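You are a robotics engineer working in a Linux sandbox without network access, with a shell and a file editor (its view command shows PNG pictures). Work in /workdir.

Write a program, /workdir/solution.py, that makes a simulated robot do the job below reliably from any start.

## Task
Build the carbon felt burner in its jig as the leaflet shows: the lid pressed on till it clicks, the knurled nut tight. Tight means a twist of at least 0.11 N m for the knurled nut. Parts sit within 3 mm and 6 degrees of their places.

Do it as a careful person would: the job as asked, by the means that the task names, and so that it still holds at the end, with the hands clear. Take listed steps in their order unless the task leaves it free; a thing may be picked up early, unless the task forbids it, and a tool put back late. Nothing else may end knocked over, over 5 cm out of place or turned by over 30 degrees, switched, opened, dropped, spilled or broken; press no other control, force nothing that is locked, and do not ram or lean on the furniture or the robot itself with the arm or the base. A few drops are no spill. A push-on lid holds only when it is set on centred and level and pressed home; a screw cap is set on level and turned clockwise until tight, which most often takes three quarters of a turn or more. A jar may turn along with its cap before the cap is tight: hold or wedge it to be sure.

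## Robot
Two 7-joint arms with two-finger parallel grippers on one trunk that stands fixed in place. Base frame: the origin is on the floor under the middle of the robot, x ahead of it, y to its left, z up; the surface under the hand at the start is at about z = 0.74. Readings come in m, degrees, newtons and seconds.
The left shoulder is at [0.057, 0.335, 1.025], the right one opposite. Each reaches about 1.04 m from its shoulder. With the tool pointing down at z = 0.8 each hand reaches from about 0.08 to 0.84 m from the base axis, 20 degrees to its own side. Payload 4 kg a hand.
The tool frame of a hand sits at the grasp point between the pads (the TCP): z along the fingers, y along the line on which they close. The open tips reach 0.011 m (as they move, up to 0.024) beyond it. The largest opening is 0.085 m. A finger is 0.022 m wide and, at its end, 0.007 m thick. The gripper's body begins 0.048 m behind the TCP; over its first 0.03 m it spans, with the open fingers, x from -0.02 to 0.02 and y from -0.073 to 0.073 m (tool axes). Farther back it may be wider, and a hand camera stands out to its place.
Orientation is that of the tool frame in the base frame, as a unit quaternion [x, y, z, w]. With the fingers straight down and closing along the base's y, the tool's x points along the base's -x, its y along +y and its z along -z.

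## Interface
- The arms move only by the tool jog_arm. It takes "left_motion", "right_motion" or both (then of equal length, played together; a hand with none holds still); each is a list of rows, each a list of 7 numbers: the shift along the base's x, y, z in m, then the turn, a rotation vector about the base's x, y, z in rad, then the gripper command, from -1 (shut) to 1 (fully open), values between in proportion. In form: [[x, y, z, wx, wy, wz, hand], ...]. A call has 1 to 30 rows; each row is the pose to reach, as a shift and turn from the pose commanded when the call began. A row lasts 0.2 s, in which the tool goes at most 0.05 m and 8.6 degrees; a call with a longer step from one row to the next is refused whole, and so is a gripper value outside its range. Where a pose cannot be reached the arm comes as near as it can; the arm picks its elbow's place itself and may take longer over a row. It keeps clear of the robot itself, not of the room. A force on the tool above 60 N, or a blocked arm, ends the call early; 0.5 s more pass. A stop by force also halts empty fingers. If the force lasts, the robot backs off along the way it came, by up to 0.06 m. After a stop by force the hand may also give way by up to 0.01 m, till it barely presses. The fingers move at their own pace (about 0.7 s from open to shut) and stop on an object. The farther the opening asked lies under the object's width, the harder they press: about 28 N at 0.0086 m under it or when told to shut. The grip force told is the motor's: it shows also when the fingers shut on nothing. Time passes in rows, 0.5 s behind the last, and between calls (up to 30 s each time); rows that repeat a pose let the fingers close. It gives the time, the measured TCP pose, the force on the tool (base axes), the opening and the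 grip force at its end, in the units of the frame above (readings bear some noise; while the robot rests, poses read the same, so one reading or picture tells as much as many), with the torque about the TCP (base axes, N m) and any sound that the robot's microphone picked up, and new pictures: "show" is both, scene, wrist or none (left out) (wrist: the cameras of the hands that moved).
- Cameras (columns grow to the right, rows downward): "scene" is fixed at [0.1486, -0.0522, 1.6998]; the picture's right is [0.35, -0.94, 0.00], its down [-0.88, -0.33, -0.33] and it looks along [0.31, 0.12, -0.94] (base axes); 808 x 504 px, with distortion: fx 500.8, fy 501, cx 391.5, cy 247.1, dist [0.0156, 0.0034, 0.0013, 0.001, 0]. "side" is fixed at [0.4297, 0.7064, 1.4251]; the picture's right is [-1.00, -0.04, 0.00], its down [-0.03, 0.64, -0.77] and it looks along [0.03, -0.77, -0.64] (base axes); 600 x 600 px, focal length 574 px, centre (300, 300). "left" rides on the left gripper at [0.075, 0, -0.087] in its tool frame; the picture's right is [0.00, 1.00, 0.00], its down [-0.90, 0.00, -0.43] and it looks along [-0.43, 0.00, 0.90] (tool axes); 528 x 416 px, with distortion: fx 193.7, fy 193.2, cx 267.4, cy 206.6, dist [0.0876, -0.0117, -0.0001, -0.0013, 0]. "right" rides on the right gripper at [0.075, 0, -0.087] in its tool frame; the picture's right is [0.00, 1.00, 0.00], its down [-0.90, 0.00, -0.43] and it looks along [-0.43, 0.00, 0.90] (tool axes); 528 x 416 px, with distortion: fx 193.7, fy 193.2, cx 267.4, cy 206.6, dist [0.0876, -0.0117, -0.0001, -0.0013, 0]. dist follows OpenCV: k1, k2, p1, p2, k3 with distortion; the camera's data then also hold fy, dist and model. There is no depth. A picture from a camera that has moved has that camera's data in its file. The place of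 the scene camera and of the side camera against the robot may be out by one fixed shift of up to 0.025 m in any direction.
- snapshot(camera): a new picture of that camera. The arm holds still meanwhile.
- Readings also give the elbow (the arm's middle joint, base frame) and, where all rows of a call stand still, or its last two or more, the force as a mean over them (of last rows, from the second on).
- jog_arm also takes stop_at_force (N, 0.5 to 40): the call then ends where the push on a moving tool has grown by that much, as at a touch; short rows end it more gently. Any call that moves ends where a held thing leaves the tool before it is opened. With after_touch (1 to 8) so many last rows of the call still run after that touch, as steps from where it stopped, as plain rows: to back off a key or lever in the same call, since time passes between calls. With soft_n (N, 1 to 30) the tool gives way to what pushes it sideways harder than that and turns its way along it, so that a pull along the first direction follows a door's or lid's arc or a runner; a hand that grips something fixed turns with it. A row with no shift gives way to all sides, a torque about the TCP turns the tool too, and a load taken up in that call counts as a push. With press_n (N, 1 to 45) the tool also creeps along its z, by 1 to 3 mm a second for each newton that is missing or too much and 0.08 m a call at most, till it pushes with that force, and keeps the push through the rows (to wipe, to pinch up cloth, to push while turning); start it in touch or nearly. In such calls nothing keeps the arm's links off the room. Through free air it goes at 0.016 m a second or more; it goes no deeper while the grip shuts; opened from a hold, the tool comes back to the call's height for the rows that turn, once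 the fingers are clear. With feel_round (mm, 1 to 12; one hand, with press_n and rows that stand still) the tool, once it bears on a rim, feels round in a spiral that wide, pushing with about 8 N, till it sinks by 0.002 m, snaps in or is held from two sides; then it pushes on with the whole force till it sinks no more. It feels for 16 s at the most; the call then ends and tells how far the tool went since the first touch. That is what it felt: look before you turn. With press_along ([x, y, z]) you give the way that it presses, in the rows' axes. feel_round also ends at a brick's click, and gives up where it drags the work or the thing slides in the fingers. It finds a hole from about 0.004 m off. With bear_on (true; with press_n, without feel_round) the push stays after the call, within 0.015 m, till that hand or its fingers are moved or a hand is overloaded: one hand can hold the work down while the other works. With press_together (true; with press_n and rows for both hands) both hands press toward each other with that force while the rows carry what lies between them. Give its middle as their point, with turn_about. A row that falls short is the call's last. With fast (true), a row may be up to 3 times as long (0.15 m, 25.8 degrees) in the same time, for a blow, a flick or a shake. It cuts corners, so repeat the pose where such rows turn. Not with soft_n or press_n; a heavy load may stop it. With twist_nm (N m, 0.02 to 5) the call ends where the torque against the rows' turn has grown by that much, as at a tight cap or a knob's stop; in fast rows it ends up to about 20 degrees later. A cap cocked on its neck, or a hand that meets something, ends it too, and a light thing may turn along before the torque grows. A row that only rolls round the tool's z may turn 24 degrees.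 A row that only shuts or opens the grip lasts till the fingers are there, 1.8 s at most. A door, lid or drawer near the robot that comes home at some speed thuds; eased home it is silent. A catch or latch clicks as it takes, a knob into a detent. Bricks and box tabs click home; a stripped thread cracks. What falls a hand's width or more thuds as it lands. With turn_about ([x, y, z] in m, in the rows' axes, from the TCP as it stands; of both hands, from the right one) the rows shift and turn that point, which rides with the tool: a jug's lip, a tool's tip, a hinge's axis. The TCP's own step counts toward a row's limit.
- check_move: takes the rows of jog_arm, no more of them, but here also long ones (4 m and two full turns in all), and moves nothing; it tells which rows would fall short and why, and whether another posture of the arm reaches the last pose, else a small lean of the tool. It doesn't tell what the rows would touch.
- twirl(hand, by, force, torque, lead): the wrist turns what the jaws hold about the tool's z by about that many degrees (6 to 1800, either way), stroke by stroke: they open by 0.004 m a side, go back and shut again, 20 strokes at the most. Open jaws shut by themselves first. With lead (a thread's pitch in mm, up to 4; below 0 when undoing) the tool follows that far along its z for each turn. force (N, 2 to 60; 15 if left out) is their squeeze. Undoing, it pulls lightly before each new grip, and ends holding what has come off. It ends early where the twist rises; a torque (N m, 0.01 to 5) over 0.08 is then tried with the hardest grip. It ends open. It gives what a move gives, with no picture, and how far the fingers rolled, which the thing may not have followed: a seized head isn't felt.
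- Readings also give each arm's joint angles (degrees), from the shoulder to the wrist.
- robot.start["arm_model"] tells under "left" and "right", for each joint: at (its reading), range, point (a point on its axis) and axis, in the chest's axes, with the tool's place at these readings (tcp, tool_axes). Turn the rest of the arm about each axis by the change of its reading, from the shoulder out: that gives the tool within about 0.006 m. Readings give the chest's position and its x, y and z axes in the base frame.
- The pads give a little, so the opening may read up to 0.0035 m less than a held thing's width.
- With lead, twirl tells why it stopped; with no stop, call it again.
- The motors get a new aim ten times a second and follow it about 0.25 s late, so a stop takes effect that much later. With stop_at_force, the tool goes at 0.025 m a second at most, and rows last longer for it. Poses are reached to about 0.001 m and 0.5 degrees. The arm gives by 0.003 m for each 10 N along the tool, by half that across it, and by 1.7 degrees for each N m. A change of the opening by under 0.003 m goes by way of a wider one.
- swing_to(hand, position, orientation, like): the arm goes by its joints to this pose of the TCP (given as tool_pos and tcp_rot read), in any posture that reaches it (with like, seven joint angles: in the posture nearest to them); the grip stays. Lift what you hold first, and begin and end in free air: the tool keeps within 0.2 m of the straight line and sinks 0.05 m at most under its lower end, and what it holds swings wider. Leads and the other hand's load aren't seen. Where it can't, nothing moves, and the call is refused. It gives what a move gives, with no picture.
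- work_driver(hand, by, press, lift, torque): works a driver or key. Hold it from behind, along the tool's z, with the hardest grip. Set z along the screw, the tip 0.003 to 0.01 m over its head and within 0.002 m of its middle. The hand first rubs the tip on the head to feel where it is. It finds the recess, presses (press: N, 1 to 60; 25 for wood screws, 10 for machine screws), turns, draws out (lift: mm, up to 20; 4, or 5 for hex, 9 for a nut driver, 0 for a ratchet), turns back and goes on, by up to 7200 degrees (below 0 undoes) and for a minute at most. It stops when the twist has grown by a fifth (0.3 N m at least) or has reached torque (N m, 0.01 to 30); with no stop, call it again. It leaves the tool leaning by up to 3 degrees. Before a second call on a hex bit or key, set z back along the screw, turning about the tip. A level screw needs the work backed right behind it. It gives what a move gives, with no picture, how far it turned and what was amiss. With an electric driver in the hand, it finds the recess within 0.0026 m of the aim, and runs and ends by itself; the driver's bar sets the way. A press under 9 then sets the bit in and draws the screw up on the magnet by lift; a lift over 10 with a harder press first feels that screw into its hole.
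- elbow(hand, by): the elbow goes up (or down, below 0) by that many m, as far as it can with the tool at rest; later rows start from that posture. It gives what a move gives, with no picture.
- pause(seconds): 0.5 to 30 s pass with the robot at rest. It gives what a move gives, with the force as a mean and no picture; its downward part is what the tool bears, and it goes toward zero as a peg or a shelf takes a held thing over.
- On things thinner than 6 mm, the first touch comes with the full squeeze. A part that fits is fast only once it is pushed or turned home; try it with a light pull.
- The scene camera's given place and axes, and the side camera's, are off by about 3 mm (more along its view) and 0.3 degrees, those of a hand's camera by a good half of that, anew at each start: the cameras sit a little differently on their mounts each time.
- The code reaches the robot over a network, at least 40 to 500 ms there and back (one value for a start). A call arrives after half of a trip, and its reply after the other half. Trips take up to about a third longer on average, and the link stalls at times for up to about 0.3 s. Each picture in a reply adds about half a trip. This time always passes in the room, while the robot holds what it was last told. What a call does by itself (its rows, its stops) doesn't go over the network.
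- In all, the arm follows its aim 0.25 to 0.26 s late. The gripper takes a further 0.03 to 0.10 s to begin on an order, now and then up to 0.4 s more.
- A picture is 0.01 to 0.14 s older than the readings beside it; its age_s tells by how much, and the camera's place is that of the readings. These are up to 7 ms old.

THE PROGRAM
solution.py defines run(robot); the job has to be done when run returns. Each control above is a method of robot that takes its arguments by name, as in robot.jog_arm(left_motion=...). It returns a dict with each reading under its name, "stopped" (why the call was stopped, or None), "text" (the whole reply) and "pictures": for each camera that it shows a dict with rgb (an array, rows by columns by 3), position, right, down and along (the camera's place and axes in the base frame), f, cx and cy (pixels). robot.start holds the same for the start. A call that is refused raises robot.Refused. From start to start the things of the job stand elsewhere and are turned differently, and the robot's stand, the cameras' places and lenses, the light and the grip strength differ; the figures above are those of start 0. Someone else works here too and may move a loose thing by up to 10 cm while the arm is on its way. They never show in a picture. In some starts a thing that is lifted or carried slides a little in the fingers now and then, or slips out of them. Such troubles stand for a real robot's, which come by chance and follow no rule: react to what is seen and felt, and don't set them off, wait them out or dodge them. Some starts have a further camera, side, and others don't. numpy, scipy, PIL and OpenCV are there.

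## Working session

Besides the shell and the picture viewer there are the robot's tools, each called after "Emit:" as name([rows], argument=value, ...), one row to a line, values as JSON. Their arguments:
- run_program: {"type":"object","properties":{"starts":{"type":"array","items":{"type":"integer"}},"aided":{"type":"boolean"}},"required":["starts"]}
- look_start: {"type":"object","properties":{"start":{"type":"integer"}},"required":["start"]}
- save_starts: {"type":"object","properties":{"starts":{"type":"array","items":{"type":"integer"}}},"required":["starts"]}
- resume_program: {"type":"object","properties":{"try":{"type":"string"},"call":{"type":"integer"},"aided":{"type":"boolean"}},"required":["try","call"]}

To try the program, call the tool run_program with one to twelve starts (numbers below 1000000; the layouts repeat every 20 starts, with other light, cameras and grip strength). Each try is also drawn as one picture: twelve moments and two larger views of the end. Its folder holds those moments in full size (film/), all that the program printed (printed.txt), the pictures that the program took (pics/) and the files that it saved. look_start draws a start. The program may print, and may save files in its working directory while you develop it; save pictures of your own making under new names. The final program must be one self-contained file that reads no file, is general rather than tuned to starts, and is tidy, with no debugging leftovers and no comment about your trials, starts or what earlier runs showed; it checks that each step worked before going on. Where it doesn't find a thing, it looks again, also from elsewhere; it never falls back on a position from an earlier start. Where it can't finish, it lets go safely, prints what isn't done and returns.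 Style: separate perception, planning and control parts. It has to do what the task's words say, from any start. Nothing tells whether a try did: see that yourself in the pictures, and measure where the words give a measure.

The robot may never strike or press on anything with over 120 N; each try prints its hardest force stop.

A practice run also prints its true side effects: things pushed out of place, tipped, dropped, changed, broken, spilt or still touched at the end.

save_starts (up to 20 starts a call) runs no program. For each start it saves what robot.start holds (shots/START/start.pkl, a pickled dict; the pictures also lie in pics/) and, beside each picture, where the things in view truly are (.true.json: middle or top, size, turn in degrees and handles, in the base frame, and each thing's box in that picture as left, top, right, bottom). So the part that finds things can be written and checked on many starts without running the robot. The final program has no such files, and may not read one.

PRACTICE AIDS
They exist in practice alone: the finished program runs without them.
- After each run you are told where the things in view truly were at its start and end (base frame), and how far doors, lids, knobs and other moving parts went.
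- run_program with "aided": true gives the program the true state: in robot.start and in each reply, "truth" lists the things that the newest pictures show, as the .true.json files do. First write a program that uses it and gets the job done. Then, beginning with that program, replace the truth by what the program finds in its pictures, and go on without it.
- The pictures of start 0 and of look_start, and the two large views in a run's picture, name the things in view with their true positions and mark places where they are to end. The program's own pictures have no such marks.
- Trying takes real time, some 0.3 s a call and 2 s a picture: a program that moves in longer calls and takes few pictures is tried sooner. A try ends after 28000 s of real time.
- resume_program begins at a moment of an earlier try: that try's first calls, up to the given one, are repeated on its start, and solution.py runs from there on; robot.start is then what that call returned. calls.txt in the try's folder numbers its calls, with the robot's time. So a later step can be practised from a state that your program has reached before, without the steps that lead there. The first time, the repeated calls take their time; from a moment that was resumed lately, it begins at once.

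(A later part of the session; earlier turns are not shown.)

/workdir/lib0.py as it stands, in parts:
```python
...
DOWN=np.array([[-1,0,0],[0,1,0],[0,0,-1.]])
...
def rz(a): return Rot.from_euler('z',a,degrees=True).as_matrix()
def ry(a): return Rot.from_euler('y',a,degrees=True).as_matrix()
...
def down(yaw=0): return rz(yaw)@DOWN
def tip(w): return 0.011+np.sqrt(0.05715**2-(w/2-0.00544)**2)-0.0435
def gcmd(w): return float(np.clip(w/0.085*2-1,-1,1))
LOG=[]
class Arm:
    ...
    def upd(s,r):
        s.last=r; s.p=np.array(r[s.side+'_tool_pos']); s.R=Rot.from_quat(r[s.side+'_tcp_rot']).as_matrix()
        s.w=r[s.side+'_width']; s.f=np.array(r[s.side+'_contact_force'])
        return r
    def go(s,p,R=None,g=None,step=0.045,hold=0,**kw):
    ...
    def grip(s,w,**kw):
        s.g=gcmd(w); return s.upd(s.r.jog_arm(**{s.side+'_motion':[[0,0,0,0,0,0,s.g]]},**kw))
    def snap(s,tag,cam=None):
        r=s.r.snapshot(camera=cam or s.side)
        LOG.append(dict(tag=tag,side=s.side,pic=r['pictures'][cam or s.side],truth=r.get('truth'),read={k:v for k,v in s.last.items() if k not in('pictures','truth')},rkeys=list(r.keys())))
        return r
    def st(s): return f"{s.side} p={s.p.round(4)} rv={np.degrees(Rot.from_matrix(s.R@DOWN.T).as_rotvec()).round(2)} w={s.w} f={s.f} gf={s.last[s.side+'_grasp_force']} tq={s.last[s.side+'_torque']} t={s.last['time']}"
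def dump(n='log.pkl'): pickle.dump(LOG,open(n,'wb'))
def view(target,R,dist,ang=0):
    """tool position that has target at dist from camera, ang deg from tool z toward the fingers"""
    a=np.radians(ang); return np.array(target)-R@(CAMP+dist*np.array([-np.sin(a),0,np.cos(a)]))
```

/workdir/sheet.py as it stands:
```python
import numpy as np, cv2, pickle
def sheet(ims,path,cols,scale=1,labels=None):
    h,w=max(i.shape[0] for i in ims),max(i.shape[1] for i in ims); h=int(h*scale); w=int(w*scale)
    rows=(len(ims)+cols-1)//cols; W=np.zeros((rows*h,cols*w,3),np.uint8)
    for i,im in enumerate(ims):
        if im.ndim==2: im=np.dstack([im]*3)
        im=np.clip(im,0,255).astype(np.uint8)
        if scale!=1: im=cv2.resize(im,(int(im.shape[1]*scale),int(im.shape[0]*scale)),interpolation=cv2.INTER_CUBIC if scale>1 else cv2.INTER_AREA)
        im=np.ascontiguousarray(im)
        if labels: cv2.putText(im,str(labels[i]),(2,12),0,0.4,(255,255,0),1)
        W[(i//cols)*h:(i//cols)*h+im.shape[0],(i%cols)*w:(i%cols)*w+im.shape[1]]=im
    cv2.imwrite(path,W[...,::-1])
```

```bash
cd /workdir; cat runs/004*/printed.txt
```

```text
[ -43.4 -216.8 -136.9] 0 err [-1.1  0.2 -2.9] [0.11 0.   0.  ] 2.0
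[0. 0. 0.] 0 err [-1.2  0.5 -2. ] [0. 0. 0.] 2.7
[0. 0. 0.] 3 err [-1.2  0.5 -2.1] [0. 0. 0.] 4.1
[50.  0.  0.] 0 err [-0.8  0.7 -3.2] [0.   0.23 0.  ] 5.0
[0. 0. 0.] 0 err [-1.   0.7 -2.8] [0. 0. 0.] 5.8
[-50.   0.   0.] 0 err [-0.2 -0.5 -1.3] [ 0.   -0.23  0.  ] 6.8
[0. 0. 0.] 0 err [ 0.3 -0.5 -1.6] [0. 0. 0.] 7.5
[ 0. 50.  0.] 0 err [-1.   0.4  0.1] [-0.23  0.    0.  ] 8.5
[0. 0. 0.] 0 err [-0.8  0.4 -0.2] [0. 0. 0.] 9.2
[  0. -50.   0.] 0 err [ 1.1 -0.7 -1.1] [0.11 0.   0.  ] 10.2
[0. 0. 0.] 0 err [ 0.9 -0.2 -1.2] [0. 0. 0.] 10.9
[ 0.  0. 50.] 0 err [-1.2  1.9 -0.5] [0. 0. 0.] 11.9
[0. 0. 0.] 0 err [-1.2  1.8 -0.4] [0. 0. 0.] 12.7
[  0.   0. -50.] 0 err [-0.1  1.4  0.3] [0.   0.11 0.  ] 13.6
[0. 0. 0.] 0 err [-0.1  1.3  0.5] [0. 0. 0.] 14.4
[0.4 0.  0. ] 0 err [0.6 1.4 0.6] [0. 0. 0.] 15.2
[0.4 0.  0. ] 0 err [0.  1.4 0.4] [0. 0. 0.] 15.9
[0.4 0.  0. ] 0 err [1.  1.2 0.5] [0. 0. 0.] 16.7
[0.4 0.  0. ] 0 err [0.3 0.1 0.2] [0. 0. 0.] 17.4
[0.4 0.  0. ] 0 err [-0.2  1.2 -0.8] [0. 0. 0.] 18.2
[0.4 0.  0. ] 0 err [-0.  -0.5 -0.7] [0. 0. 0.] 18.9
[-0.4  0.   0. ] 0 err [-0.7 -0.3  0.8] [0. 0. 0.] 19.7
[-0.4  0.   0. ] 0 err [-0.2 -0.3  0.6] [0. 0. 0.] 20.5
[-0.4  0.   0. ] 0 err [-1.  -0.1  0.5] [0. 0. 0.] 21.2
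[-0.4  0.   0. ] 0 err [-0.5 -0.2  0.6] [0. 0. 0.] 22.0
[-0.4  0.   0. ] 0 err [-1.1  0.   0.5] [0. 0. 0.] 22.7
[-0.4  0.   0. ] 0 err [-0.6  0.   0.5] [0. 0. 0.] 23.5
[0.  0.4 0. ] 0 err [-0.6  0.8 -0.6] [0. 0. 0.] 24.3
[0.  0.4 0. ] 0 err [-0.9  0.5 -0.2] [0.   0.11 0.  ] 25.0
[0.  0.4 0. ] 0 err [-0.6 -0.3  0.4] [0. 0. 0.] 25.8
[0.  0.4 0. ] 0 err [-0.5  0.4  0.4] [0. 0. 0.] 26.5
[0.  0.4 0. ] 0 err [-0.5 -0.1  0.5] [0. 0. 0.] 27.3
[0.  0.4 0. ] 0 err [-0.1  0.6 -0.5] [0. 0. 0.] 28.0
[ 0.  -0.4  0. ] 0 err [-0.8  0.1  0.4] [0. 0. 0.] 28.8
[ 0.  -0.4  0. ] 0 err [0.6 0.2 0.7] [0. 0. 0.] 29.6
[ 0.  -0.4  0. ] 0 err [0.5 0.6 0.6] [0. 0. 0.] 30.3
[ 0.  -0.4  0. ] 0 err [0.2 0.  0.3] [0. 0. 0.] 31.1
[ 0.  -0.4  0. ] 0 err [ 0.2 -0.5  0.5] [0. 0. 0.] 31.8
[ 0.  -0.4  0. ] 0 err [0.2 0.  0.4] [0. 0. 0.] 32.6
[ 0.  0. -4.] 0 err [ 1.3 -0.4  0.5] [0. 0. 0.] 33.9
[ 0.  0. -4.] 0 err [0.5 0.5 0.4] [0. 0. 0.] 35.3
[ 0.  0. -4.] 0 err [0.2 0.4 1.2] [0. 0. 0.] 36.7
[ 0.  0. -4.] 0 err [0.5 0.3 0.6] [0. 0. 0.] 38.0
[ 0.  0. -4.] 0 err [0.6 0.5 1.4] [0. 0. 0.] 39.4
[ 0.  0. -4.] 0 err [ 0.1 -0.5  0.8] [0. 0. 0.] 40.7
[ 0.  0. -4.] 0 err [-0.1 -0.4 -0.5] [0. 0. 0.] 42.1
[ 0.  0. -4.] 0 err [0.3 0.7 0. ] [0. 0. 0.] 43.5
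[0. 0. 8.] 0 err [1.  0.2 0.4] [0. 0. 0.] 44.8
[0. 0. 8.] 0 err [0.5 0.2 0.4] [0. 0. 0.] 46.2
[0. 0. 8.] 0 err [0.3 0.4 0.8] [0. 0. 0.] 47.6
[0. 0. 8.] 0 err [-0.3 -0.2  0.3] [0. 0. 0.] 49.0
[ 0.  0. -8.] 0 err [ 0.3  0.8 -0.4] [0. 0. 0.] 50.4
[ 0.  0. -8.] 0 err [ 0.9  0.2 -0.2] [0. 0. 0.] 51.7
[ 0.  0. -8.] 0 err [ 0.5  0.5 -0.4] [0. 0. 0.] 53.1
[ 0.  0. -8.] 0 err [-0.4 -0.7 -0.3] [0. 0. 0.] 54.4
```

```bash
cd /workdir; python3 -c "
import pickle,numpy as np
from scipy.spatial.transform import Rotation as Rot
L=pickle.load(open('runs/003_start18/log.pkl','rb'))
for l in L[:24]:
    s=l['side']; r=l['read']; R=Rot.from_quat(r[s+'_tcp_rot']).as_matrix(); p=l['pic']
    print(s,l['tag'],(R.T@(p['position']-r[s+'_tool_pos'])*1e3).round(1),(R.T@p['along']).round(4),(R.T@p['right']).round(4),p['age_s'])
"
cat > solution.py <<'EOF'
import sys; sys.path.insert(0,'/workdir')
from lib0 import *
def run(robot):
  try:
    L=Arm(robot,'left'); R=Arm(robot,'right')
    c=L.p.copy(); 
    def mv(d,hold=0,n=None,**kw):
        nonlocal c
        d=np.array(d,float); n=n or max(1,int(np.ceil(np.linalg.norm(d)/0.045)))
        rows=[[*map(float,d*(i+1)/n),0,0,0,1] for i in range(n)]; rows+=[rows[-1]]*hold
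        L.upd(robot.jog_arm(left_motion=rows,**kw)); c=c+d
        L.snap(c.copy())
    mv(np.array([0.47,0.05,0.84])-c); mv([0,0,0],3)
    for d in ([.02,0,0],[-.02,0,0],[0,.02,0],[0,-.02,0],[0,0,.02],[0,0,-.02]):
        mv(d)
    for i in range(4): mv([0.0004,0,0])
    for i in range(4): mv([-0.0004,0,0])
    for i in range(4): mv([0,0.0004,0])
    for i in range(4): mv([0,-0.0004,0])
    for i in range(4): mv([0,0,0.004],n=4)
    for i in range(4): mv([0,0,-0.004],n=4)
  finally: dump()
EOF
```

```text
left fing0.085 [ 74.3   0.8 -87.1] [-4.291e-01  2.000e-04  9.033e-01] [-1.e-04  1.e+00 -3.e-04] 0.119
left fing0.06 [ 74.5   0.5 -87.4] [-0.4288  0.001   0.9034] [ 0.     1.    -0.001] 0.095
left fing0.04 [ 74.    0.6 -87.3] [-4.289e-01 -3.000e-04  9.033e-01] [-2.e-04  1.e+00  3.e-04] 0.108
left fing0.02 [ 74.4   0.5 -87.4] [-4.296e-01  9.000e-04  9.031e-01] [-7.0e-04  1.0e+00 -1.3e-03] 0.123
left fing0.0 [ 74.4   0.6 -87.7] [-4.289e-01  1.000e-04  9.034e-01] [1.1e-03 1.0e+00 6.0e-04] 0.108
left tin [ 74.6   0.6 -87.6] [-4.297e-01  7.000e-04  9.030e-01] [-1.e-04  1.e+00 -8.e-04] 0.094
left tin [ 74.3  -0.7 -87.5] [-4.309e-01 -2.000e-04  9.024e-01] [3.e-04 1.e+00 5.e-04] 0.093
left tin [ 75.8   0.7 -87.4] [-0.431  -0.002   0.9023] [7.0e-04 1.0e+00 2.6e-03] 0.108
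left tin [ 73.8  -0.  -87.4] [-0.4285  0.001   0.9035] [-8.0e-04  1.0e+00 -1.4e-03] 0.101
left tin [ 74.9   0.9 -87.4] [-0.4289 -0.0013  0.9034] [0.0013 1.0001 0.002 ] 0.116
left tin [ 74.3   0.7 -87.2] [-4.290e-01 -9.000e-04  9.034e-01] [-1.1e-03  1.0e+00  5.0e-04] 0.108
left tin [ 75.2   0.3 -87.5] [-4.299e-01  1.000e-04  9.028e-01] [-2.e-04  1.e+00 -1.e-04] 0.11
left tin [ 73.9  -0.5 -87.2] [-0.4297  0.0012  0.9029] [ 1.0e-04  1.0e+00 -1.3e-03] 0.119
left tin [ 74.6   0.7 -87.1] [-4.294e-01  1.000e-04  9.031e-01] [-5.e-04  1.e+00 -5.e-04] 0.111
left tin [ 75.    0.5 -87.6] [-0.4287  0.0014  0.9034] [ 7.0e-04  1.0e+00 -1.2e-03] 0.113
left top brass core tube [ 74.4   0.6 -87.6] [-4.280e-01  6.000e-04  9.037e-01] [ 6.e-04  1.e+00 -4.e-04] 0.112
left top brass core tube [ 74.5   0.1 -86.9] [-0.4299  0.0019  0.9028] [ 9.0e-04  1.0e+00 -1.6e-03] 0.109
left top brass core tube [ 75.2   0.8 -87.7] [-4.306e-01  6.000e-04  9.025e-01] [1.5e-03 1.0e+00 1.0e-04] 0.114
left grasp brass core tube [ 74.2   0.6 -87.3] [-0.4285 -0.      0.9036] [1.e-04 1.e+00 0.e+00] 0.108
left lift brass core tube [ 74.4   0.5 -87.3] [-4.286e-01  6.000e-04  9.035e-01] [-2.e-04  1.e+00 -7.e-04] 0.109
right under brass core tube [ 75.8   0.4 -88.1] [-4.308e-01 -8.000e-04  9.025e-01] [-1.3e-03  1.0e+00  4.0e-04] 0.094
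right under brass core tube [ 75.5   0.4 -88.3] [-4.290e-01  9.000e-04  9.033e-01] [-0.001   0.9999 -0.0014] 0.092
right under brass core tube [ 75.1   0.1 -88.4] [-4.292e-01  2.000e-04  9.032e-01] [-1.e-04  1.e+00 -3.e-04] 0.11
left top carbon felt coil [ 74.5   0.4 -87.3] [-4.288e-01  2.000e-04  9.034e-01] [-2.e-04  1.e+00 -3.e-04] 0.111
```

Emit:
run_program(starts=[18])

```text
start 18: the program ran to its end; ended at 35 s after 64 calls; force stops 0; side effects: none; picture: runs/005_start18/film.png
truly, at the start (base frame, m): brass core tube middle [0.501, 0.006, 0.768], turned 18.0 degrees; carbon felt coil middle [0.467, 0.3, 0.752], turned 148.0 degrees; drilled inner wall middle [0.378, 0.177, 0.764], turned -86.0 degrees; white wick ring middle [0.292, 0.189, 0.763], turned -166.0 degrees; gauze cover middle [0.271, 0.068, 0.756], turned -145.0 degrees; brass flame spreader middle [0.393, -0.037, 0.757], turned -156.0 degrees; brown burner lid middle [0.453, -0.137, 0.762], turned 121.0 degrees; knurled nut middle [0.57, 0.129, 0.746], turned 177.0 degrees; burner tin middle [0.425, 0.05, 0.78], turned -90.0 degrees; felt burner leaflet middle [0.742, -0.014, 0.873], turned -90.0 degrees; felt burner project board middle [0.395, 0.05, 0.752], turned -90.0 degrees; red lead middle [0.534, 0.51, 0.743]; red plug middle [0.652, 0.48, 0.746], turned -90.0 degrees; red plug middle [0.652, 0.54, 0.746], turned -90.0 degrees; yellow match box middle [0.845, -0.325, 0.748], turned -75.0 degrees
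truly, at the end (base frame, m): brass core tube middle [0.501, 0.006, 0.768], turned 18.0 degrees; carbon felt coil middle [0.467, 0.3, 0.752], turned 148.0 degrees; drilled inner wall middle [0.378, 0.177, 0.764], turned -86.0 degrees; white wick ring middle [0.292, 0.189, 0.763], turned -166.0 degrees; gauze cover middle [0.271, 0.068, 0.756], turned -145.0 degrees; brass flame spreader middle [0.393, -0.037, 0.757], turned -156.0 degrees; brown burner lid middle [0.453, -0.137, 0.762], turned 121.0 degrees; knurled nut middle [0.57, 0.129, 0.746], turned 177.0 degrees; burner tin middle [0.425, 0.05, 0.78], turned -90.0 degrees; felt burner project board middle [0.395, 0.05, 0.752], turned -90.0 degrees; felt burner leaflet middle [0.742, -0.014, 0.873], turned -90.0 degrees; yellow match box middle [0.845, -0.325, 0.748], turned -75.0 degrees
```

```bash
cd /workdir; cat > cam0.py <<'EOF'
import numpy as np, cv2
class Cam:
    def __init__(s,p):
        s.rgb=p['rgb']; s.c=np.array(p['position'],float); R=np.array([p['right'],p['down'],p['along']],float)
        u,_,vt=np.linalg.svd(R); s.R=u@vt
        s.f=np.array([p['f'],p.get('fy',p['f'])]); s.pp=np.array([p['cx'],p['cy']]); s.d=np.array(p.get('dist',np.zeros(5)),float)
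    def proj(s,X):
        q=(X-s.c)@s.R.T; x=q[...,0]/q[...,2]; y=q[...,1]/q[...,2]; k1,k2,p1,p2,k3=s.d; r2=x*x+y*y
        k=1+r2*(k1+r2*(k2+r2*k3))
        return np.stack([x*k+2*p1*x*y+p2*(r2+2*x*x),y*k+p1*(r2+2*y*y)+2*p2*x*y],-1)*s.f+s.pp
    def plane(s,x0,x1,y0,y1,z,res):
        xs=np.arange(x1,x0,-res); ys=np.arange(y1,y0,-res)
        X=np.stack(np.broadcast_arrays(xs[:,None],ys[None],z),-1); uv=s.proj(X).astype(np.float32)
        return cv2.remap(s.rgb,uv[...,0],uv[...,1],cv2.INTER_CUBIC)
EOF
python3 -c "
from cam0 import *; from sheet import *
L=pickle.load(open('runs/005_start18/log.pkl','rb'))
ref=None
for l in L:
    c=Cam(l['pic']); im=cv2.cvtColor(c.plane(0.375,0.475,0.0,0.10,0.763,0.0002),cv2.COLOR_RGB2GRAY).astype(np.float32)
    if ref is None: ref=im; m=np.full(im.shape,255,np.uint8); cv2.circle(m,(250,250),100,0,-1); c0=c.c-l['tag']
    W=np.eye(2,3,dtype=np.float32); _,W=cv2.findTransformECC(ref,im,W,cv2.MOTION_TRANSLATION,(3,100,1e-6),m,5)
    print('read-cmd',((l['read']['left_tool_pos']-l['tag'])*1e3).round(1),'cam-cmd',((c.c-l['tag']-[-0.075,0,0.087])*1e3).round(1),'apparent shift',(-W[::-1,2]*0.2).round(2), c.R[2].round(4))
"
```

```text
read-cmd [-0.3  2.1 -0.7] cam-cmd [0.5 2.8 0.1] apparent shift [ 0. -0.] [ 4.293e-01  1.000e-04 -9.032e-01]
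read-cmd [-0.4  1.2 -1.7] cam-cmd [ 0.   1.8 -1.3] apparent shift [-0.19  0.18] [ 4.293e-01  5.000e-04 -9.032e-01]
read-cmd [-0.8  0.4 -0.1] cam-cmd [-0.3  1.   0.4] apparent shift [ 0.7  -0.12] [ 0.4277  0.     -0.9039]
read-cmd [-2.3  1.1 -0.5] cam-cmd [-2.   1.8 -0.3] apparent shift [-0.44  0.13] [ 4.306e-01  3.000e-04 -9.025e-01]
read-cmd [-0.9 -0.3 -0.2] cam-cmd [0.  0.6 0.4] apparent shift [0.15 1.09] [ 0.4293 -0.0011 -0.9032]
read-cmd [ 0.5  0.5 -0.8] cam-cmd [1.2 0.8 0. ] apparent shift [ 0.25 -0.45] [ 4.293e-01  6.000e-04 -9.032e-01]
read-cmd [-0.9  0.1 -1.2] cam-cmd [-0.2  0.6 -0.6] apparent shift [-0.11 -0.01] [ 4.295e-01  2.000e-04 -9.031e-01]
read-cmd [-0.6 -0.9  0.5] cam-cmd [-0.1 -0.2  0.7] apparent shift [-0.36  0.1 ] [ 4.292e-01  4.000e-04 -9.032e-01]
read-cmd [ 0.3 -0.9  0. ] cam-cmd [ 0.7 -0.2  0.5] apparent shift [-0.25  0.11] [ 4.290e-01  1.000e-04 -9.033e-01]
read-cmd [0.8 0.  0. ] cam-cmd [1.6 0.6 0.6] apparent shift [ 0.61 -0.01] [ 4.298e-01 -1.000e-04 -9.029e-01]
read-cmd [ 0.3  0.1 -0.5] cam-cmd [1.1 0.5 0.2] apparent shift [-0.03 -0.02] [ 4.292e-01  2.000e-04 -9.032e-01]
read-cmd [ 0.   0.1 -0.4] cam-cmd [0.7 0.5 0.3] apparent shift [-0.04 -0.02] [ 4.293e-01  1.000e-04 -9.032e-01]
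read-cmd [ 0.3  0.1 -0.4] cam-cmd [1.1 0.5 0.3] apparent shift [-0.03 -0.02] [ 4.293e-01  2.000e-04 -9.032e-01]
read-cmd [ 0.8  0.1 -0.4] cam-cmd [1.5 0.5 0.3] apparent shift [-0.04 -0.03] [ 4.293e-01  1.000e-04 -9.032e-01]
read-cmd [ 0.3 -0.1 -0.2] cam-cmd [0.8 0.8 0. ] apparent shift [-0.13  0.22] [ 4.295e-01  2.000e-04 -9.031e-01]
read-cmd [ 0.8 -0.1 -0.2] cam-cmd [1.2 0.8 0. ] apparent shift [-0.16  0.23] [ 4.294e-01  2.000e-04 -9.031e-01]
read-cmd [ 0.8 -0.4 -0.3] cam-cmd [1.2 0.5 0. ] apparent shift [-0.17  0.3 ] [ 4.294e-01  3.000e-04 -9.031e-01]
read-cmd [ 0.9  0.2 -0.3] cam-cmd [1.3 0.9 0.2] apparent shift [-0.27  0.09] [ 4.292e-01  3.000e-04 -9.032e-01]
read-cmd [ 0.9 -0.3 -0.2] cam-cmd [1.3 0.4 0.2] apparent shift [-0.3   0.12] [ 4.294e-01  3.000e-04 -9.031e-01]
read-cmd [ 0.   0.8 -0.5] cam-cmd [0.4 1.2 0. ] apparent shift [-0.34  0.1 ] [ 4.288e-01  3.000e-04 -9.034e-01]
read-cmd [ 0.  -0.2 -0.1] cam-cmd [0.6 0.2 0.1] apparent shift [-0.05 -0.04] [ 4.294e-01  4.000e-04 -9.031e-01]
read-cmd [-0.1  0.4 -0.3] cam-cmd [0.6 0.8 0. ] apparent shift [-0.08 -0.  ] [ 4.292e-01  5.000e-04 -9.032e-01]
read-cmd [ 0.2 -0.6 -0.1] cam-cmd [0.5 0.2 0.5] apparent shift [-0.09  0.03] [ 4.293e-01  1.000e-04 -9.032e-01]
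read-cmd [-0.1 -1.   1.2] cam-cmd [ 0.1 -0.3  1.4] apparent shift [-0.28 -0.21] [ 4.298e-01  1.000e-04 -9.029e-01]
read-cmd [-0.1 -0.3  0.2] cam-cmd [0.3 0.4 0.8] apparent shift [-0.18 -0.02] [ 0.429  -0.     -0.9033]
read-cmd [-0.4 -0.2  1. ] cam-cmd [0.  0.5 1.2] apparent shift [-0.37  0.22] [ 4.292e-01  3.000e-04 -9.032e-01]
read-cmd [ 0.7 -0.4  0.4] cam-cmd [1.2 0.2 0.7] apparent shift [-0.03  0.06] [ 4.294e-01  2.000e-04 -9.031e-01]
read-cmd [-0.6  0.9 -0.4] cam-cmd [-0.1  1.4  0.2] apparent shift [-0.3   0.07] [ 4.294e-01  2.000e-04 -9.031e-01]
read-cmd [-0.4 -0.5 -0.3] cam-cmd [0.2 0.1 0.3] apparent shift [-0.23 -0.05] [ 4.289e-01  4.000e-04 -9.033e-01]
read-cmd [-0.2 -0.1 -0.5] cam-cmd [ 0.6  0.6 -0.1] apparent shift [-0.12  0.  ] [ 4.287e-01  6.000e-04 -9.035e-01]
read-cmd [ 0.1 -0.2  0. ] cam-cmd [0.6 0.3 0.7] apparent shift [-0.1   0.04] [ 4.290e-01  4.000e-04 -9.033e-01]
read-cmd [-1.  -0.2  0.7] cam-cmd [-0.2  0.4  1.2] apparent shift [-0.07  0.15] [ 4.291e-01  3.000e-04 -9.033e-01]
```

```bash
cd /workdir; cat > solution.py <<'EOF'
import sys; sys.path.insert(0,'/workdir')
from lib0 import *
def extra(r): return [l for l in r['text'].split('\n') if not l.startswith(('left_','right_','chest','time','left joints','right joints'))]
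def run(robot):
  try:
    T={t['name']:t for t in robot.start['truth']}
    L=Arm(robot,'left'); R=Arm(robot,'right')
    R.go([0.4,-0.35,1.0])
    tin=np.array(T['burner tin']['centre'])
    b=np.array([0.00055,0.0006,0.0004])
    def fine(p,Rt=None):
        c=np.array(p)-b
        L.go(c,Rt,hold=2,step=0.03)
        for i in range(3):
            if np.linalg.norm((L.p-c)[:2])<0.0004: break
            L.go(c,Rt,hold=1)
    def orbit(tag):
        c=np.array([tin[0],tin[1],0.775])
        for yaw,tl,d,a in [(0,0,0.16,5),(0,-40,0.10,0),(-60,-40,0.10,0)]:
            Rt=rz(yaw)@ry(tl)@DOWN; p=view(c,Rt,d,a)
            L.go([p[0],p[1],0.87],Rt,g=1); L.go(p,Rt,hold=2); L.snap(tag); L.go([p[0],p[1],0.87],Rt)
    for nme,gd in [('brass core tube',.012),('carbon felt coil',.009),('drilled inner wall',.009),('white wick ring',.008),('brown burner lid',.011),('gauze cover',.006),('brass flame spreader',.006),('knurled nut',.009)]:
        t=T[nme]; c=np.array(t['centre']); d=t['size'][1]; z0,z1=t['foot_top_z']
        zt=z1-gd
        L.go([c[0],c[1],0.86],down(0),g=gcmd(d+0.016)); fine([c[0],c[1],zt+tip(d)],down(0)); print(nme,L.st())
        L.grip(d-0.009); print(L.st()); below=L.p[2]+b[2]-z0; off=(c-L.p-b)*[1,0,0]
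        L.go([c[0],c[1],0.87],hold=1); L.snap('lift '+nme)
        L.go([tin[0],tin[1],0.87]); fine(np.array([tin[0],tin[1],0.811+below])-off,down(0)); print('above',L.st()); L.snap('above '+nme)
        xy=(tin-off-b)[:2]
        r=L.go([*xy,0.752+below],down(0),step=0.004,stop_at_force=5); print('bottom at',round(L.p[2]+b[2]-below,4),L.st(),extra(r))
        L.snap('down '+nme)
        if 'lid' in nme:
            for F in (10,20,30,40):
                r=L.upd(robot.jog_arm(left_motion=[[0,0,0,0,0,0,L.g]]*8,press_n=F)); print(F,'bottom at',round(L.p[2]+b[2]-below,4),L.st(),extra(r))
                if 'click' in r['text']: break
        if 'nut' in nme:
            r=L.upd(robot.jog_arm(left_motion=[[0,0,0,0,0,0,L.g]]*5,press_n=4)); print('bottom at',round(L.p[2]+b[2]-below,4),L.st(),extra(r))
            for k in range(4):
                r=L.upd(robot.twirl(hand='left',by=1800,force=20,torque=0.16,lead=0.8)); print('bottom at',round(L.p[2]+b[2]-below,4),L.st(),extra(r))
                r=L.snap('twirl'); print([t for t in r['truth'] if 'nut' in t['name']])
                if 'tight' in L.last['text'] or L.last['stopped']: break
        L.grip(d+0.012); L.go([L.p[0],L.p[1],0.87]); orbit('after '+nme)
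        print([t for t in LOG[-1]['truth'] if t['name']==nme])
    L.go([0.4,0.3,1.0],down(0))
  finally: dump()
EOF
```

```text
(no output)
```

Emit:
run_program(starts=[18], aided=true)

```text
start 18: the program ran to its end; ended at 430 s after 240 calls; force stops 0; side effects: none; picture: runs/006_start18/film.png
truly, at the start (base frame, m): brass core tube middle [0.501, 0.006, 0.768], turned 18.0 degrees; carbon felt coil middle [0.467, 0.3, 0.752], turned 148.0 degrees; drilled inner wall middle [0.378, 0.177, 0.764], turned -86.0 degrees; white wick ring middle [0.292, 0.189, 0.763], turned -166.0 degrees; gauze cover middle [0.271, 0.068, 0.756], turned -145.0 degrees; brass flame spreader middle [0.393, -0.037, 0.757], turned -156.0 degrees; brown burner lid middle [0.453, -0.137, 0.762], turned 121.0 degrees; knurled nut middle [0.57, 0.129, 0.746], turned 177.0 degrees; burner tin middle [0.425, 0.05, 0.78], turned -90.0 degrees; felt burner leaflet middle [0.742, -0.014, 0.873], turned -90.0 degrees; felt burner project board middle [0.395, 0.05, 0.752], turned -90.0 degrees; red lead middle [0.534, 0.51, 0.743]; red plug middle [0.652, 0.48, 0.746], turned -90.0 degrees; red plug middle [0.652, 0.54, 0.746], turned -90.0 degrees; yellow match box middle [0.845, -0.325, 0.748], turned -75.0 degrees
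truly, at the end (base frame, m): brass core tube middle [0.425, 0.049, 0.772], turned 19.0 degrees; carbon felt coil middle [0.425, 0.049, 0.768], turned 147.0 degrees; drilled inner wall middle [0.424, 0.048, 0.768], turned -84.0 degrees; white wick ring middle [0.425, 0.049, 0.767], turned -174.0 degrees; gauze cover middle [0.425, 0.049, 0.787], turned -145.0 degrees; brass flame spreader middle [0.425, 0.049, 0.796], turned -158.0 degrees; brown burner lid middle [0.425, 0.05, 0.771], turned 119.0 degrees; knurled nut middle [0.425, 0.05, 0.807], turned 162.0 degrees; burner tin middle [0.425, 0.05, 0.78], turned -89.0 degrees; red lead middle [0.534, 0.51, 0.743]; felt burner project board middle [0.395, 0.05, 0.752], turned -90.0 degrees; red plug middle [0.652, 0.54, 0.746], turned -90.0 degrees; cork sanding block middle [0.715, -0.52, 0.756], turned -67.0 degrees
  1.4] gf=29.2 tq=[-0.01, 0.03, 0.03] t=206.7 ["stopped in row 7 (left hand): the force on the tool changed by as much as was asked; the commanded pose now lies on the row's line, as far along as the tool got"]
[{'name': 'brass flame spreader', 'centre': [0.424, 0.051, 0.796], 'size': [0.028, 0.027, 0.01], 'yaw': -156.0, 'tilt': 0, 'foot_top_z': [0.791, 0.801]}]
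knurled nut left p=[0.5691 0.1283 0.767 ] rv=[0.11 0.   0.  ] w=0.0355 f=[ 0.6 -0.6  1.1] gf=0.1 tq=[-0.02, -0.01, 0.0] t=226.3
left p=[0.569  0.1283 0.767 ] rv=[ 0.11 -0.46  0.  ] w=0.0191 f=[-0.1 -0.7  1.3] gf=28.9 tq=[0.01, -0.01, 0.02] t=227.4
above left p=[0.4237 0.0501 0.8383] rv=[0.23 0.23 0.  ] w=0.0191 f=[ 0.3 -0.4 -0.2] gf=28.4 tq=[0.02, 0.01, 0.0] t=234.5
STOP stopped in row 4 (left hand): the force on the tool changed by as much as was asked; the commanded pose now lies on the row's line, as far along as the tool got
bottom at 0.8061 left p=[0.4238 0.0495 0.8331] rv=[0.11 0.23 0.  ] w=0.0191 f=[ 0.1 -0.5  0.6] gf=28.4 tq=[-0.02, -0.01, 0.0] t=235.9 ["stopped in row 4 (left hand): the force on the tool changed by as much as was asked; the commanded pose now lies on the row's line, as far along as the tool got"]
bottom at 0.8061 left p=[0.4239 0.0495 0.8331] rv=[0.11 0.23 0.  ] w=0.0191 f=[-0.4  0.5  3.7] gf=28.0 tq=[-0.02, 0.02, -0.02] t=237.5 []
bottom at 0.8048 left p=[0.4253 0.049  0.8318] rv=[ -0.72  -1.08 179.77] w=0.0291 f=[-0.4  0.2 -0.2] gf=0.0 tq=[0.01, 0.0, 0.0] t=297.8 ['fingers rolled: 900.0', 'strokes: 6']
[{'name': 'knurled nut', 'centre': [0.425, 0.05, 0.81], 'size': [0.02, 0.019, 0.012], 'yaw': 0.0, 'tilt': 0, 'foot_top_z': [0.804, 0.816]}]
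bottom at 0.805 left p=[0.4257 0.049  0.832 ] rv=[ -1.44  -0.18 179.76] w=0.0291 f=[1.3 0.3 0.9] gf=0.0 tq=[0.01, -0.01, -0.02] t=367.6 ['fingers rolled: 900.0', 'strokes: 6']
[{'name': 'knurled nut', 'centre': [0.425, 0.05, 0.808], 'size': [0.02, 0.019, 0.012], 'yaw': -179.0, 'tilt': 0, 'foot_top_z': [0.802, 0.814]}]
bottom at 0.8049 left p=[0.4247 0.0501 0.8319] rv=[  0.57  -1.15 -17.13] w=0.0291 f=[-0.2  0.   0.5] gf=0.1 tq=[0.02, 0.0, 0.03] t=413.8 ['fingers rolled: 373.0', 'strokes: 5', 'stopped: the twist at the wrist rose to the torque asked for']
[{'name': 'knurled nut', 'centre': [0.425, 0.05, 0.807], 'size': [0.02, 0.019, 0.012], 'yaw': 162.0, 'tilt': 0, 'foot_top_z': [0.801, 0.813]}]
[{'name': 'knurled nut', 'centre': [0.425, 0.05, 0.807], 'size': [0.02, 0.019, 0.012], 'yaw': 162.0, 'tilt': 0, 'foot_top_z': [0.801, 0.813]}]
```

```bash
cd /workdir; cat runs/006*/printed.txt | grep -v "^STOP" | sed 's/the commanded pose now lies.*got//' | cut -c1-600
```

```text
brass core tube left p=[0.5006 0.0048 0.7952] rv=[ 0.   -0.23  0.11] w=0.0284 f=[ 0.  -0.6  1.4] gf=0.0 tq=[0.0, 0.02, -0.02] t=9.5
left p=[0.5006 0.0048 0.7953] rv=[ 0.   -0.23  0.11] w=0.0125 f=[-0.4  1.  -0.2] gf=31.7 tq=[-0.02, -0.01, 0.0] t=10.7
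above left p=[0.4247 0.0494 0.8537] rv=[ 0.   -0.11  0.11] w=0.0125 f=[-0.3  0.3 -0.1] gf=31.5 tq=[-0.06, 0.02, 0.01] t=14.2
bottom at 0.7561 left p=[0.424  0.0488 0.7994] rv=[ 0.   -0.23  0.11] w=0.0125 f=[ 1.3 -0.2  0. ] gf=31.8 tq=[0.04, 0.02, -0.02] t=18.1 ["stopped in row 15 (left hand): the force on the tool changed by as much as was asked; "]
[{'name': 'brass core tube', 'centre': [0.424, 0.049, 0.772], 'size': [0.013, 0.012, 0.032], 'yaw': 17.0, 'tilt': 0, 'foot_top_z': [0.756, 0.787]}]
carbon felt coil left p=[0.4662 0.2993 0.7795] rv=[ 0.23 -0.23  0.  ] w=0.0468 f=[-0.3  0.1 -0.3] gf=0.1 tq=[0.01, -0.01, -0.05] t=37.2
left p=[0.4663 0.2992 0.7796] rv=[ 0.23 -0.23  0.  ] w=0.0309 f=[ 0.2 -0.7 -1.6] gf=35.8 tq=[0.01, 0.02, 0.0] t=38.9
above left p=[0.4243 0.049  0.8511] rv=[ 0.11 -0.23  0.46] w=0.0309 f=[ 0.1 -0.2  0. ] gf=35.1 tq=[-0.02, 0.01, 0.01] t=45.1
bottom at 0.7558 left p=[0.4234 0.0495 0.7954] rv=[ 0.11 -0.11  0.  ] w=0.0309 f=[-0.4 -0.5  0.7] gf=35.2 tq=[0.01, 0.0, -0.02] t=48.9 ["stopped in row 15 (left hand): the force on the tool changed by as much as was asked; "]
[{'name': 'carbon felt coil', 'centre': [0.424, 0.049, 0.768], 'size': [0.031, 0.031, 0.024], 'yaw': 148.0, 'tilt': 0, 'foot_top_z': [0.756, 0.78]}]
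drilled inner wall left p=[0.3774 0.1766 0.7901] rv=[-0.34 -0.23 -0.11] w=0.0525 f=[-0.7  0.   0.1] gf=0.3 tq=[-0.01, -0.01, -0.03] t=67.0
left p=[0.3774 0.1765 0.7904] rv=[-0.34 -0.23 -0.11] w=0.0362 f=[ 0.5 -0.7 -0.4] gf=35.4 tq=[0.01, 0.01, 0.0] t=68.7
above left p=[0.4239 0.05   0.8488] rv=[ 0.11 -0.23  0.46] w=0.0362 f=[-0.3  0.   0.3] gf=35.0 tq=[0.02, -0.08, -0.02] t=75.7
bottom at 0.7782 left p=[0.4245 0.0484 0.8166] rv=[0.34 0.   0.  ] w=0.0362 f=[-0.2  0.3 -0.6] gf=34.4 tq=[-0.02, 0.0, 0.03] t=78.4 ["stopped in row 10 (left hand): the force on the tool changed by as much as was asked; "]
[{'name': 'drilled inner wall', 'centre': [0.424, 0.05, 0.768], 'size': [0.036, 0.036, 0.024], 'yaw': -83.0, 'tilt': 0, 'foot_top_z': [0.756, 0.78]}]
white wick ring left p=[0.2917 0.1882 0.7861] rv=[-0.11  0.11 -0.34] w=0.067 f=[0.1 0.2 0. ] gf=0.1 tq=[0.01, -0.02, 0.01] t=95.9
left p=[0.2918 0.1883 0.7861] rv=[ 0.    0.11 -0.34] w=0.0499 f=[ 0.  -0.6  0. ] gf=28.0 tq=[-0.01, -0.03, -0.02] t=97.4
above left p=[0.4247 0.0494 0.8451] rv=[-0.11 -0.34  0.11] w=0.0499 f=[-0.8  0.3 -0.9] gf=28.4 tq=[-0.01, 0.02, 0.01] t=104.2
bottom at 0.7785 left p=[0.425  0.0513 0.8126] rv=[ 0.   -0.34  0.11] w=0.0499 f=[ 0.6 -0.4 -0.2] gf=28.4 tq=[0.04, 0.0, 0.03] t=106.8 ["stopped in row 10 (left hand): the force on the tool changed by as much as was asked; "]
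[{'name': 'white wick ring', 'centre': [0.424, 0.05, 0.767], 'size': [0.051, 0.051, 0.022], 'yaw': -173.0, 'tilt': 0, 'foot_top_z': [0.756, 0.778]}]
brown burner lid left p=[ 0.452  -0.1381  0.781 ] rv=[-0.23 -0.11  0.34] w=0.0763 f=[-0.5  0.7 -0.8] gf=0.1 tq=[0.01, -0.01, -0.02] t=127.4
left p=[ 0.4516 -0.1386  0.7811] rv=[-0.23  0.23  0.34] w=0.06 f=[-0.5  0.5  0. ] gf=29.6 tq=[0.03, 0.01, -0.04] t=128.6
above left p=[0.4227 0.049  0.8399] rv=[0.34 0.34 0.23] w=0.06 f=[-0.7  0.3 -1.4] gf=29.6 tq=[0.02, -0.02, -0.01] t=135.4
bottom at 0.7657 left p=[0.421  0.0515 0.7948] rv=[-0.11 -0.34  0.11] w=0.06 f=[-0.7 -0.3 -0.4] gf=29.3 tq=[0.03, 0.02, -0.03] t=138.8 ["stopped in row 14 (left hand): the force on the tool changed by as much as was asked; "]
10 bottom at 0.7609 left p=[0.4228 0.0506 0.79  ] rv=[-0.23 -0.46  0.11] w=0.06 f=[0.4 0.  9.3] gf=29.7 tq=[0.03, 0.01, 0.0] t=141.1 []
20 bottom at 0.7576 left p=[0.4237 0.0503 0.7867] rv=[-0.34 -0.69  0.34] w=0.06 f=[-1.3  0.9 18.8] gf=29.4 tq=[0.04, 0.0, 0.0] t=143.2 ['heard: snap']
30 bottom at 0.7488 left p=[0.4238 0.0502 0.7779] rv=[-0.11 -0.8   0.23] w=0.0596 f=[-1.1  1.1 30.2] gf=29.8 tq=[0.26, 0.02, 0.12] t=145.4 []
40 bottom at 0.7484 left p=[0.4239 0.05   0.7775] rv=[-0.34 -0.8   0.23] w=0.0596 f=[-3.8  2.1 39. ] gf=29.1 tq=[0.27, 0.14, 0.06] t=147.5 []
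[{'name': 'brown burner lid', 'centre': [0.425, 0.05, 0.771], 'size': [0.06, 0.06, 0.021], 'yaw': 118.0, 'tilt': 0, 'foot_top_z': [0.761, 0.782]}]
gauze cover left p=[0.2703 0.0673 0.7771] rv=[0.46 0.   0.34] w=0.059 f=[ 0.9  0.2 -0.4] gf=0.1 tq=[0.01, 0.01, -0.01] t=167.0
left p=[0.2703 0.0673 0.7774] rv=[0.46 0.   0.34] w=0.0427 f=[ 0.2 -0.2  0.5] gf=35.4 tq=[0.0, -0.03, 0.02] t=168.8
above left p=[0.4242 0.0494 0.8364] rv=[0.23 0.34 0.34] w=0.0427 f=[ 0.1 -0.3  0.3] gf=34.9 tq=[0.0, 0.01, 0.01] t=174.0
bottom at 0.7824 left p=[0.4254 0.0494 0.8078] rv=[0.   0.11 0.  ] w=0.0427 f=[0.  0.3 0.8] gf=35.4 tq=[-0.02, -0.03, -0.01] t=176.5 ["stopped in row 9 (left hand): the force on the tool changed by as much as was asked; "]
[{'name': 'gauze cover', 'centre': [0.426, 0.049, 0.787], 'size': [0.043, 0.043, 0.009], 'yaw': -146.0, 'tilt': 0, 'foot_top_z': [0.782, 0.791]}]
brass flame spreader left p=[ 0.3923 -0.0379  0.7792] rv=[-0.23 -0.11  0.  ] w=0.0433 f=[ 0.4 -0.7  0.5] gf=0.1 tq=[0.01, 0.0, -0.04] t=196.7
left p=[ 0.3924 -0.0379  0.7792] rv=[-0.23 -0.11  0.  ] w=0.0277 f=[-0.5  0.7 -0.1] gf=29.0 tq=[-0.02, 0.04, -0.01] t=197.8
above left p=[0.4246 0.0497 0.8377] rv=[ 0.34 -0.11  0.  ] w=0.0277 f=[-0.6  0.   0.3] gf=28.5 tq=[0.02, -0.02, 0.0] t=204.7
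bottom at 0.7915 left p=[0.4238 0.0504 0.8187] rv=[ 0.34 -0.11  0.  ] w=0.0277 f=[-0.3  0.6  1.4] gf=29.2 tq=[-0.01, 0.03, 0.03] t=206.7 ["stopped in row 7 (left hand): the force on the tool changed by as much as was asked; "]
[{'name': 'brass flame spreader', 'centre': [0.424, 0.051, 0.796], 'size': [0.028, 0.027, 0.01], 'yaw': -156.0, 'tilt': 0, 'foot_top_z': [0.791, 0.801]}]
knurled nut left p=[0.5691 0.1283 0.767 ] rv=[0.11 0.   0.  ] w=0.0355 f=[ 0.6 -0.6  1.1] gf=0.1 tq=[-0.02, -0.01, 0.0] t=226.3
left p=[0.569  0.1283 0.767 ] rv=[ 0.11 -0.46  0.  ] w=0.0191 f=[-0.1 -0.7  1.3] gf=28.9 tq=[0.01, -0.01, 0.02] t=227.4
above left p=[0.4237 0.0501 0.8383] rv=[0.23 0.23 0.  ] w=0.0191 f=[ 0.3 -0.4 -0.2] gf=28.4 tq=[0.02, 0.01, 0.0] t=234.5
bottom at 0.8061 left p=[0.4238 0.0495 0.8331] rv=[0.11 0.23 0.  ] w=0.0191 f=[ 0.1 -0.5  0.6] gf=28.4 tq=[-0.02, -0.01, 0.0] t=235.9 ["stopped in row 4 (left hand): the force on the tool changed by as much as was asked; "]
bottom at 0.8061 left p=[0.4239 0.0495 0.8331] rv=[0.11 0.23 0.  ] w=0.0191 f=[-0.4  0.5  3.7] gf=28.0 tq=[-0.02, 0.02, -0.02] t=237.5 []
bottom at 0.8048 left p=[0.4253 0.049  0.8318] rv=[ -0.72  -1.08 179.77] w=0.0291 f=[-0.4  0.2 -0.2] gf=0.0 tq=[0.01, 0.0, 0.0] t=297.8 ['fingers rolled: 900.0', 'strokes: 6']
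[{'name': 'knurled nut', 'centre': [0.425, 0.05, 0.81], 'size': [0.02, 0.019, 0.012], 'yaw': 0.0, 'tilt': 0, 'foot_top_z': [0.804, 0.816]}]
bottom at 0.805 left p=[0.4257 0.049  0.832 ] rv=[ -1.44  -0.18 179.76] w=0.0291 f=[1.3 0.3 0.9] gf=0.0 tq=[0.01, -0.01, -0.02] t=367.6 ['fingers rolled: 900.0', 'strokes: 6']
[{'name': 'knurled nut', 'centre': [0.425, 0.05, 0.808], 'size': [0.02, 0.019, 0.012], 'yaw': -179.0, 'tilt': 0, 'foot_top_z': [0.802, 0.814]}]
bottom at 0.8049 left p=[0.4247 0.0501 0.8319] rv=[  0.57  -1.15 -17.13] w=0.0291 f=[-0.2  0.   0.5] gf=0.1 tq=[0.02, 0.0, 0.03] t=413.8 ['fingers rolled: 373.0', 'strokes: 5', 'stopped: the twist at the wrist rose to the torque asked for']
[{'name': 'knurled nut', 'centre': [0.425, 0.05, 0.807], 'size': [0.02, 0.019, 0.012], 'yaw': 162.0, 'tilt': 0, 'foot_top_z': [0.801, 0.813]}]
[{'name': 'knurled nut', 'centre': [0.425, 0.05, 0.807], 'size': [0.02, 0.019, 0.012], 'yaw': 162.0, 'tilt': 0, 'foot_top_z': [0.801, 0.813]}]
```

```bash
cd /workdir; python3 -c "
from sheet import *
L=pickle.load(open('runs/006_start18/log.pkl','rb'))
g=lambda im:(im/255.)**0.7*255
A=[l for l in L if l['tag'].startswith('after')]
sheet([g(l['pic']['rgb'][30:230,164:364]) for i,l in enumerate(A) if i%3<2],'v/a.png',6,1.4)
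sheet([g(l['pic']['rgb'][160:320,184:344]) for l in L if l['tag'].startswith(('lift','above'))],'v/b.png',6,1.8)
"
```

```text
(no output)
```

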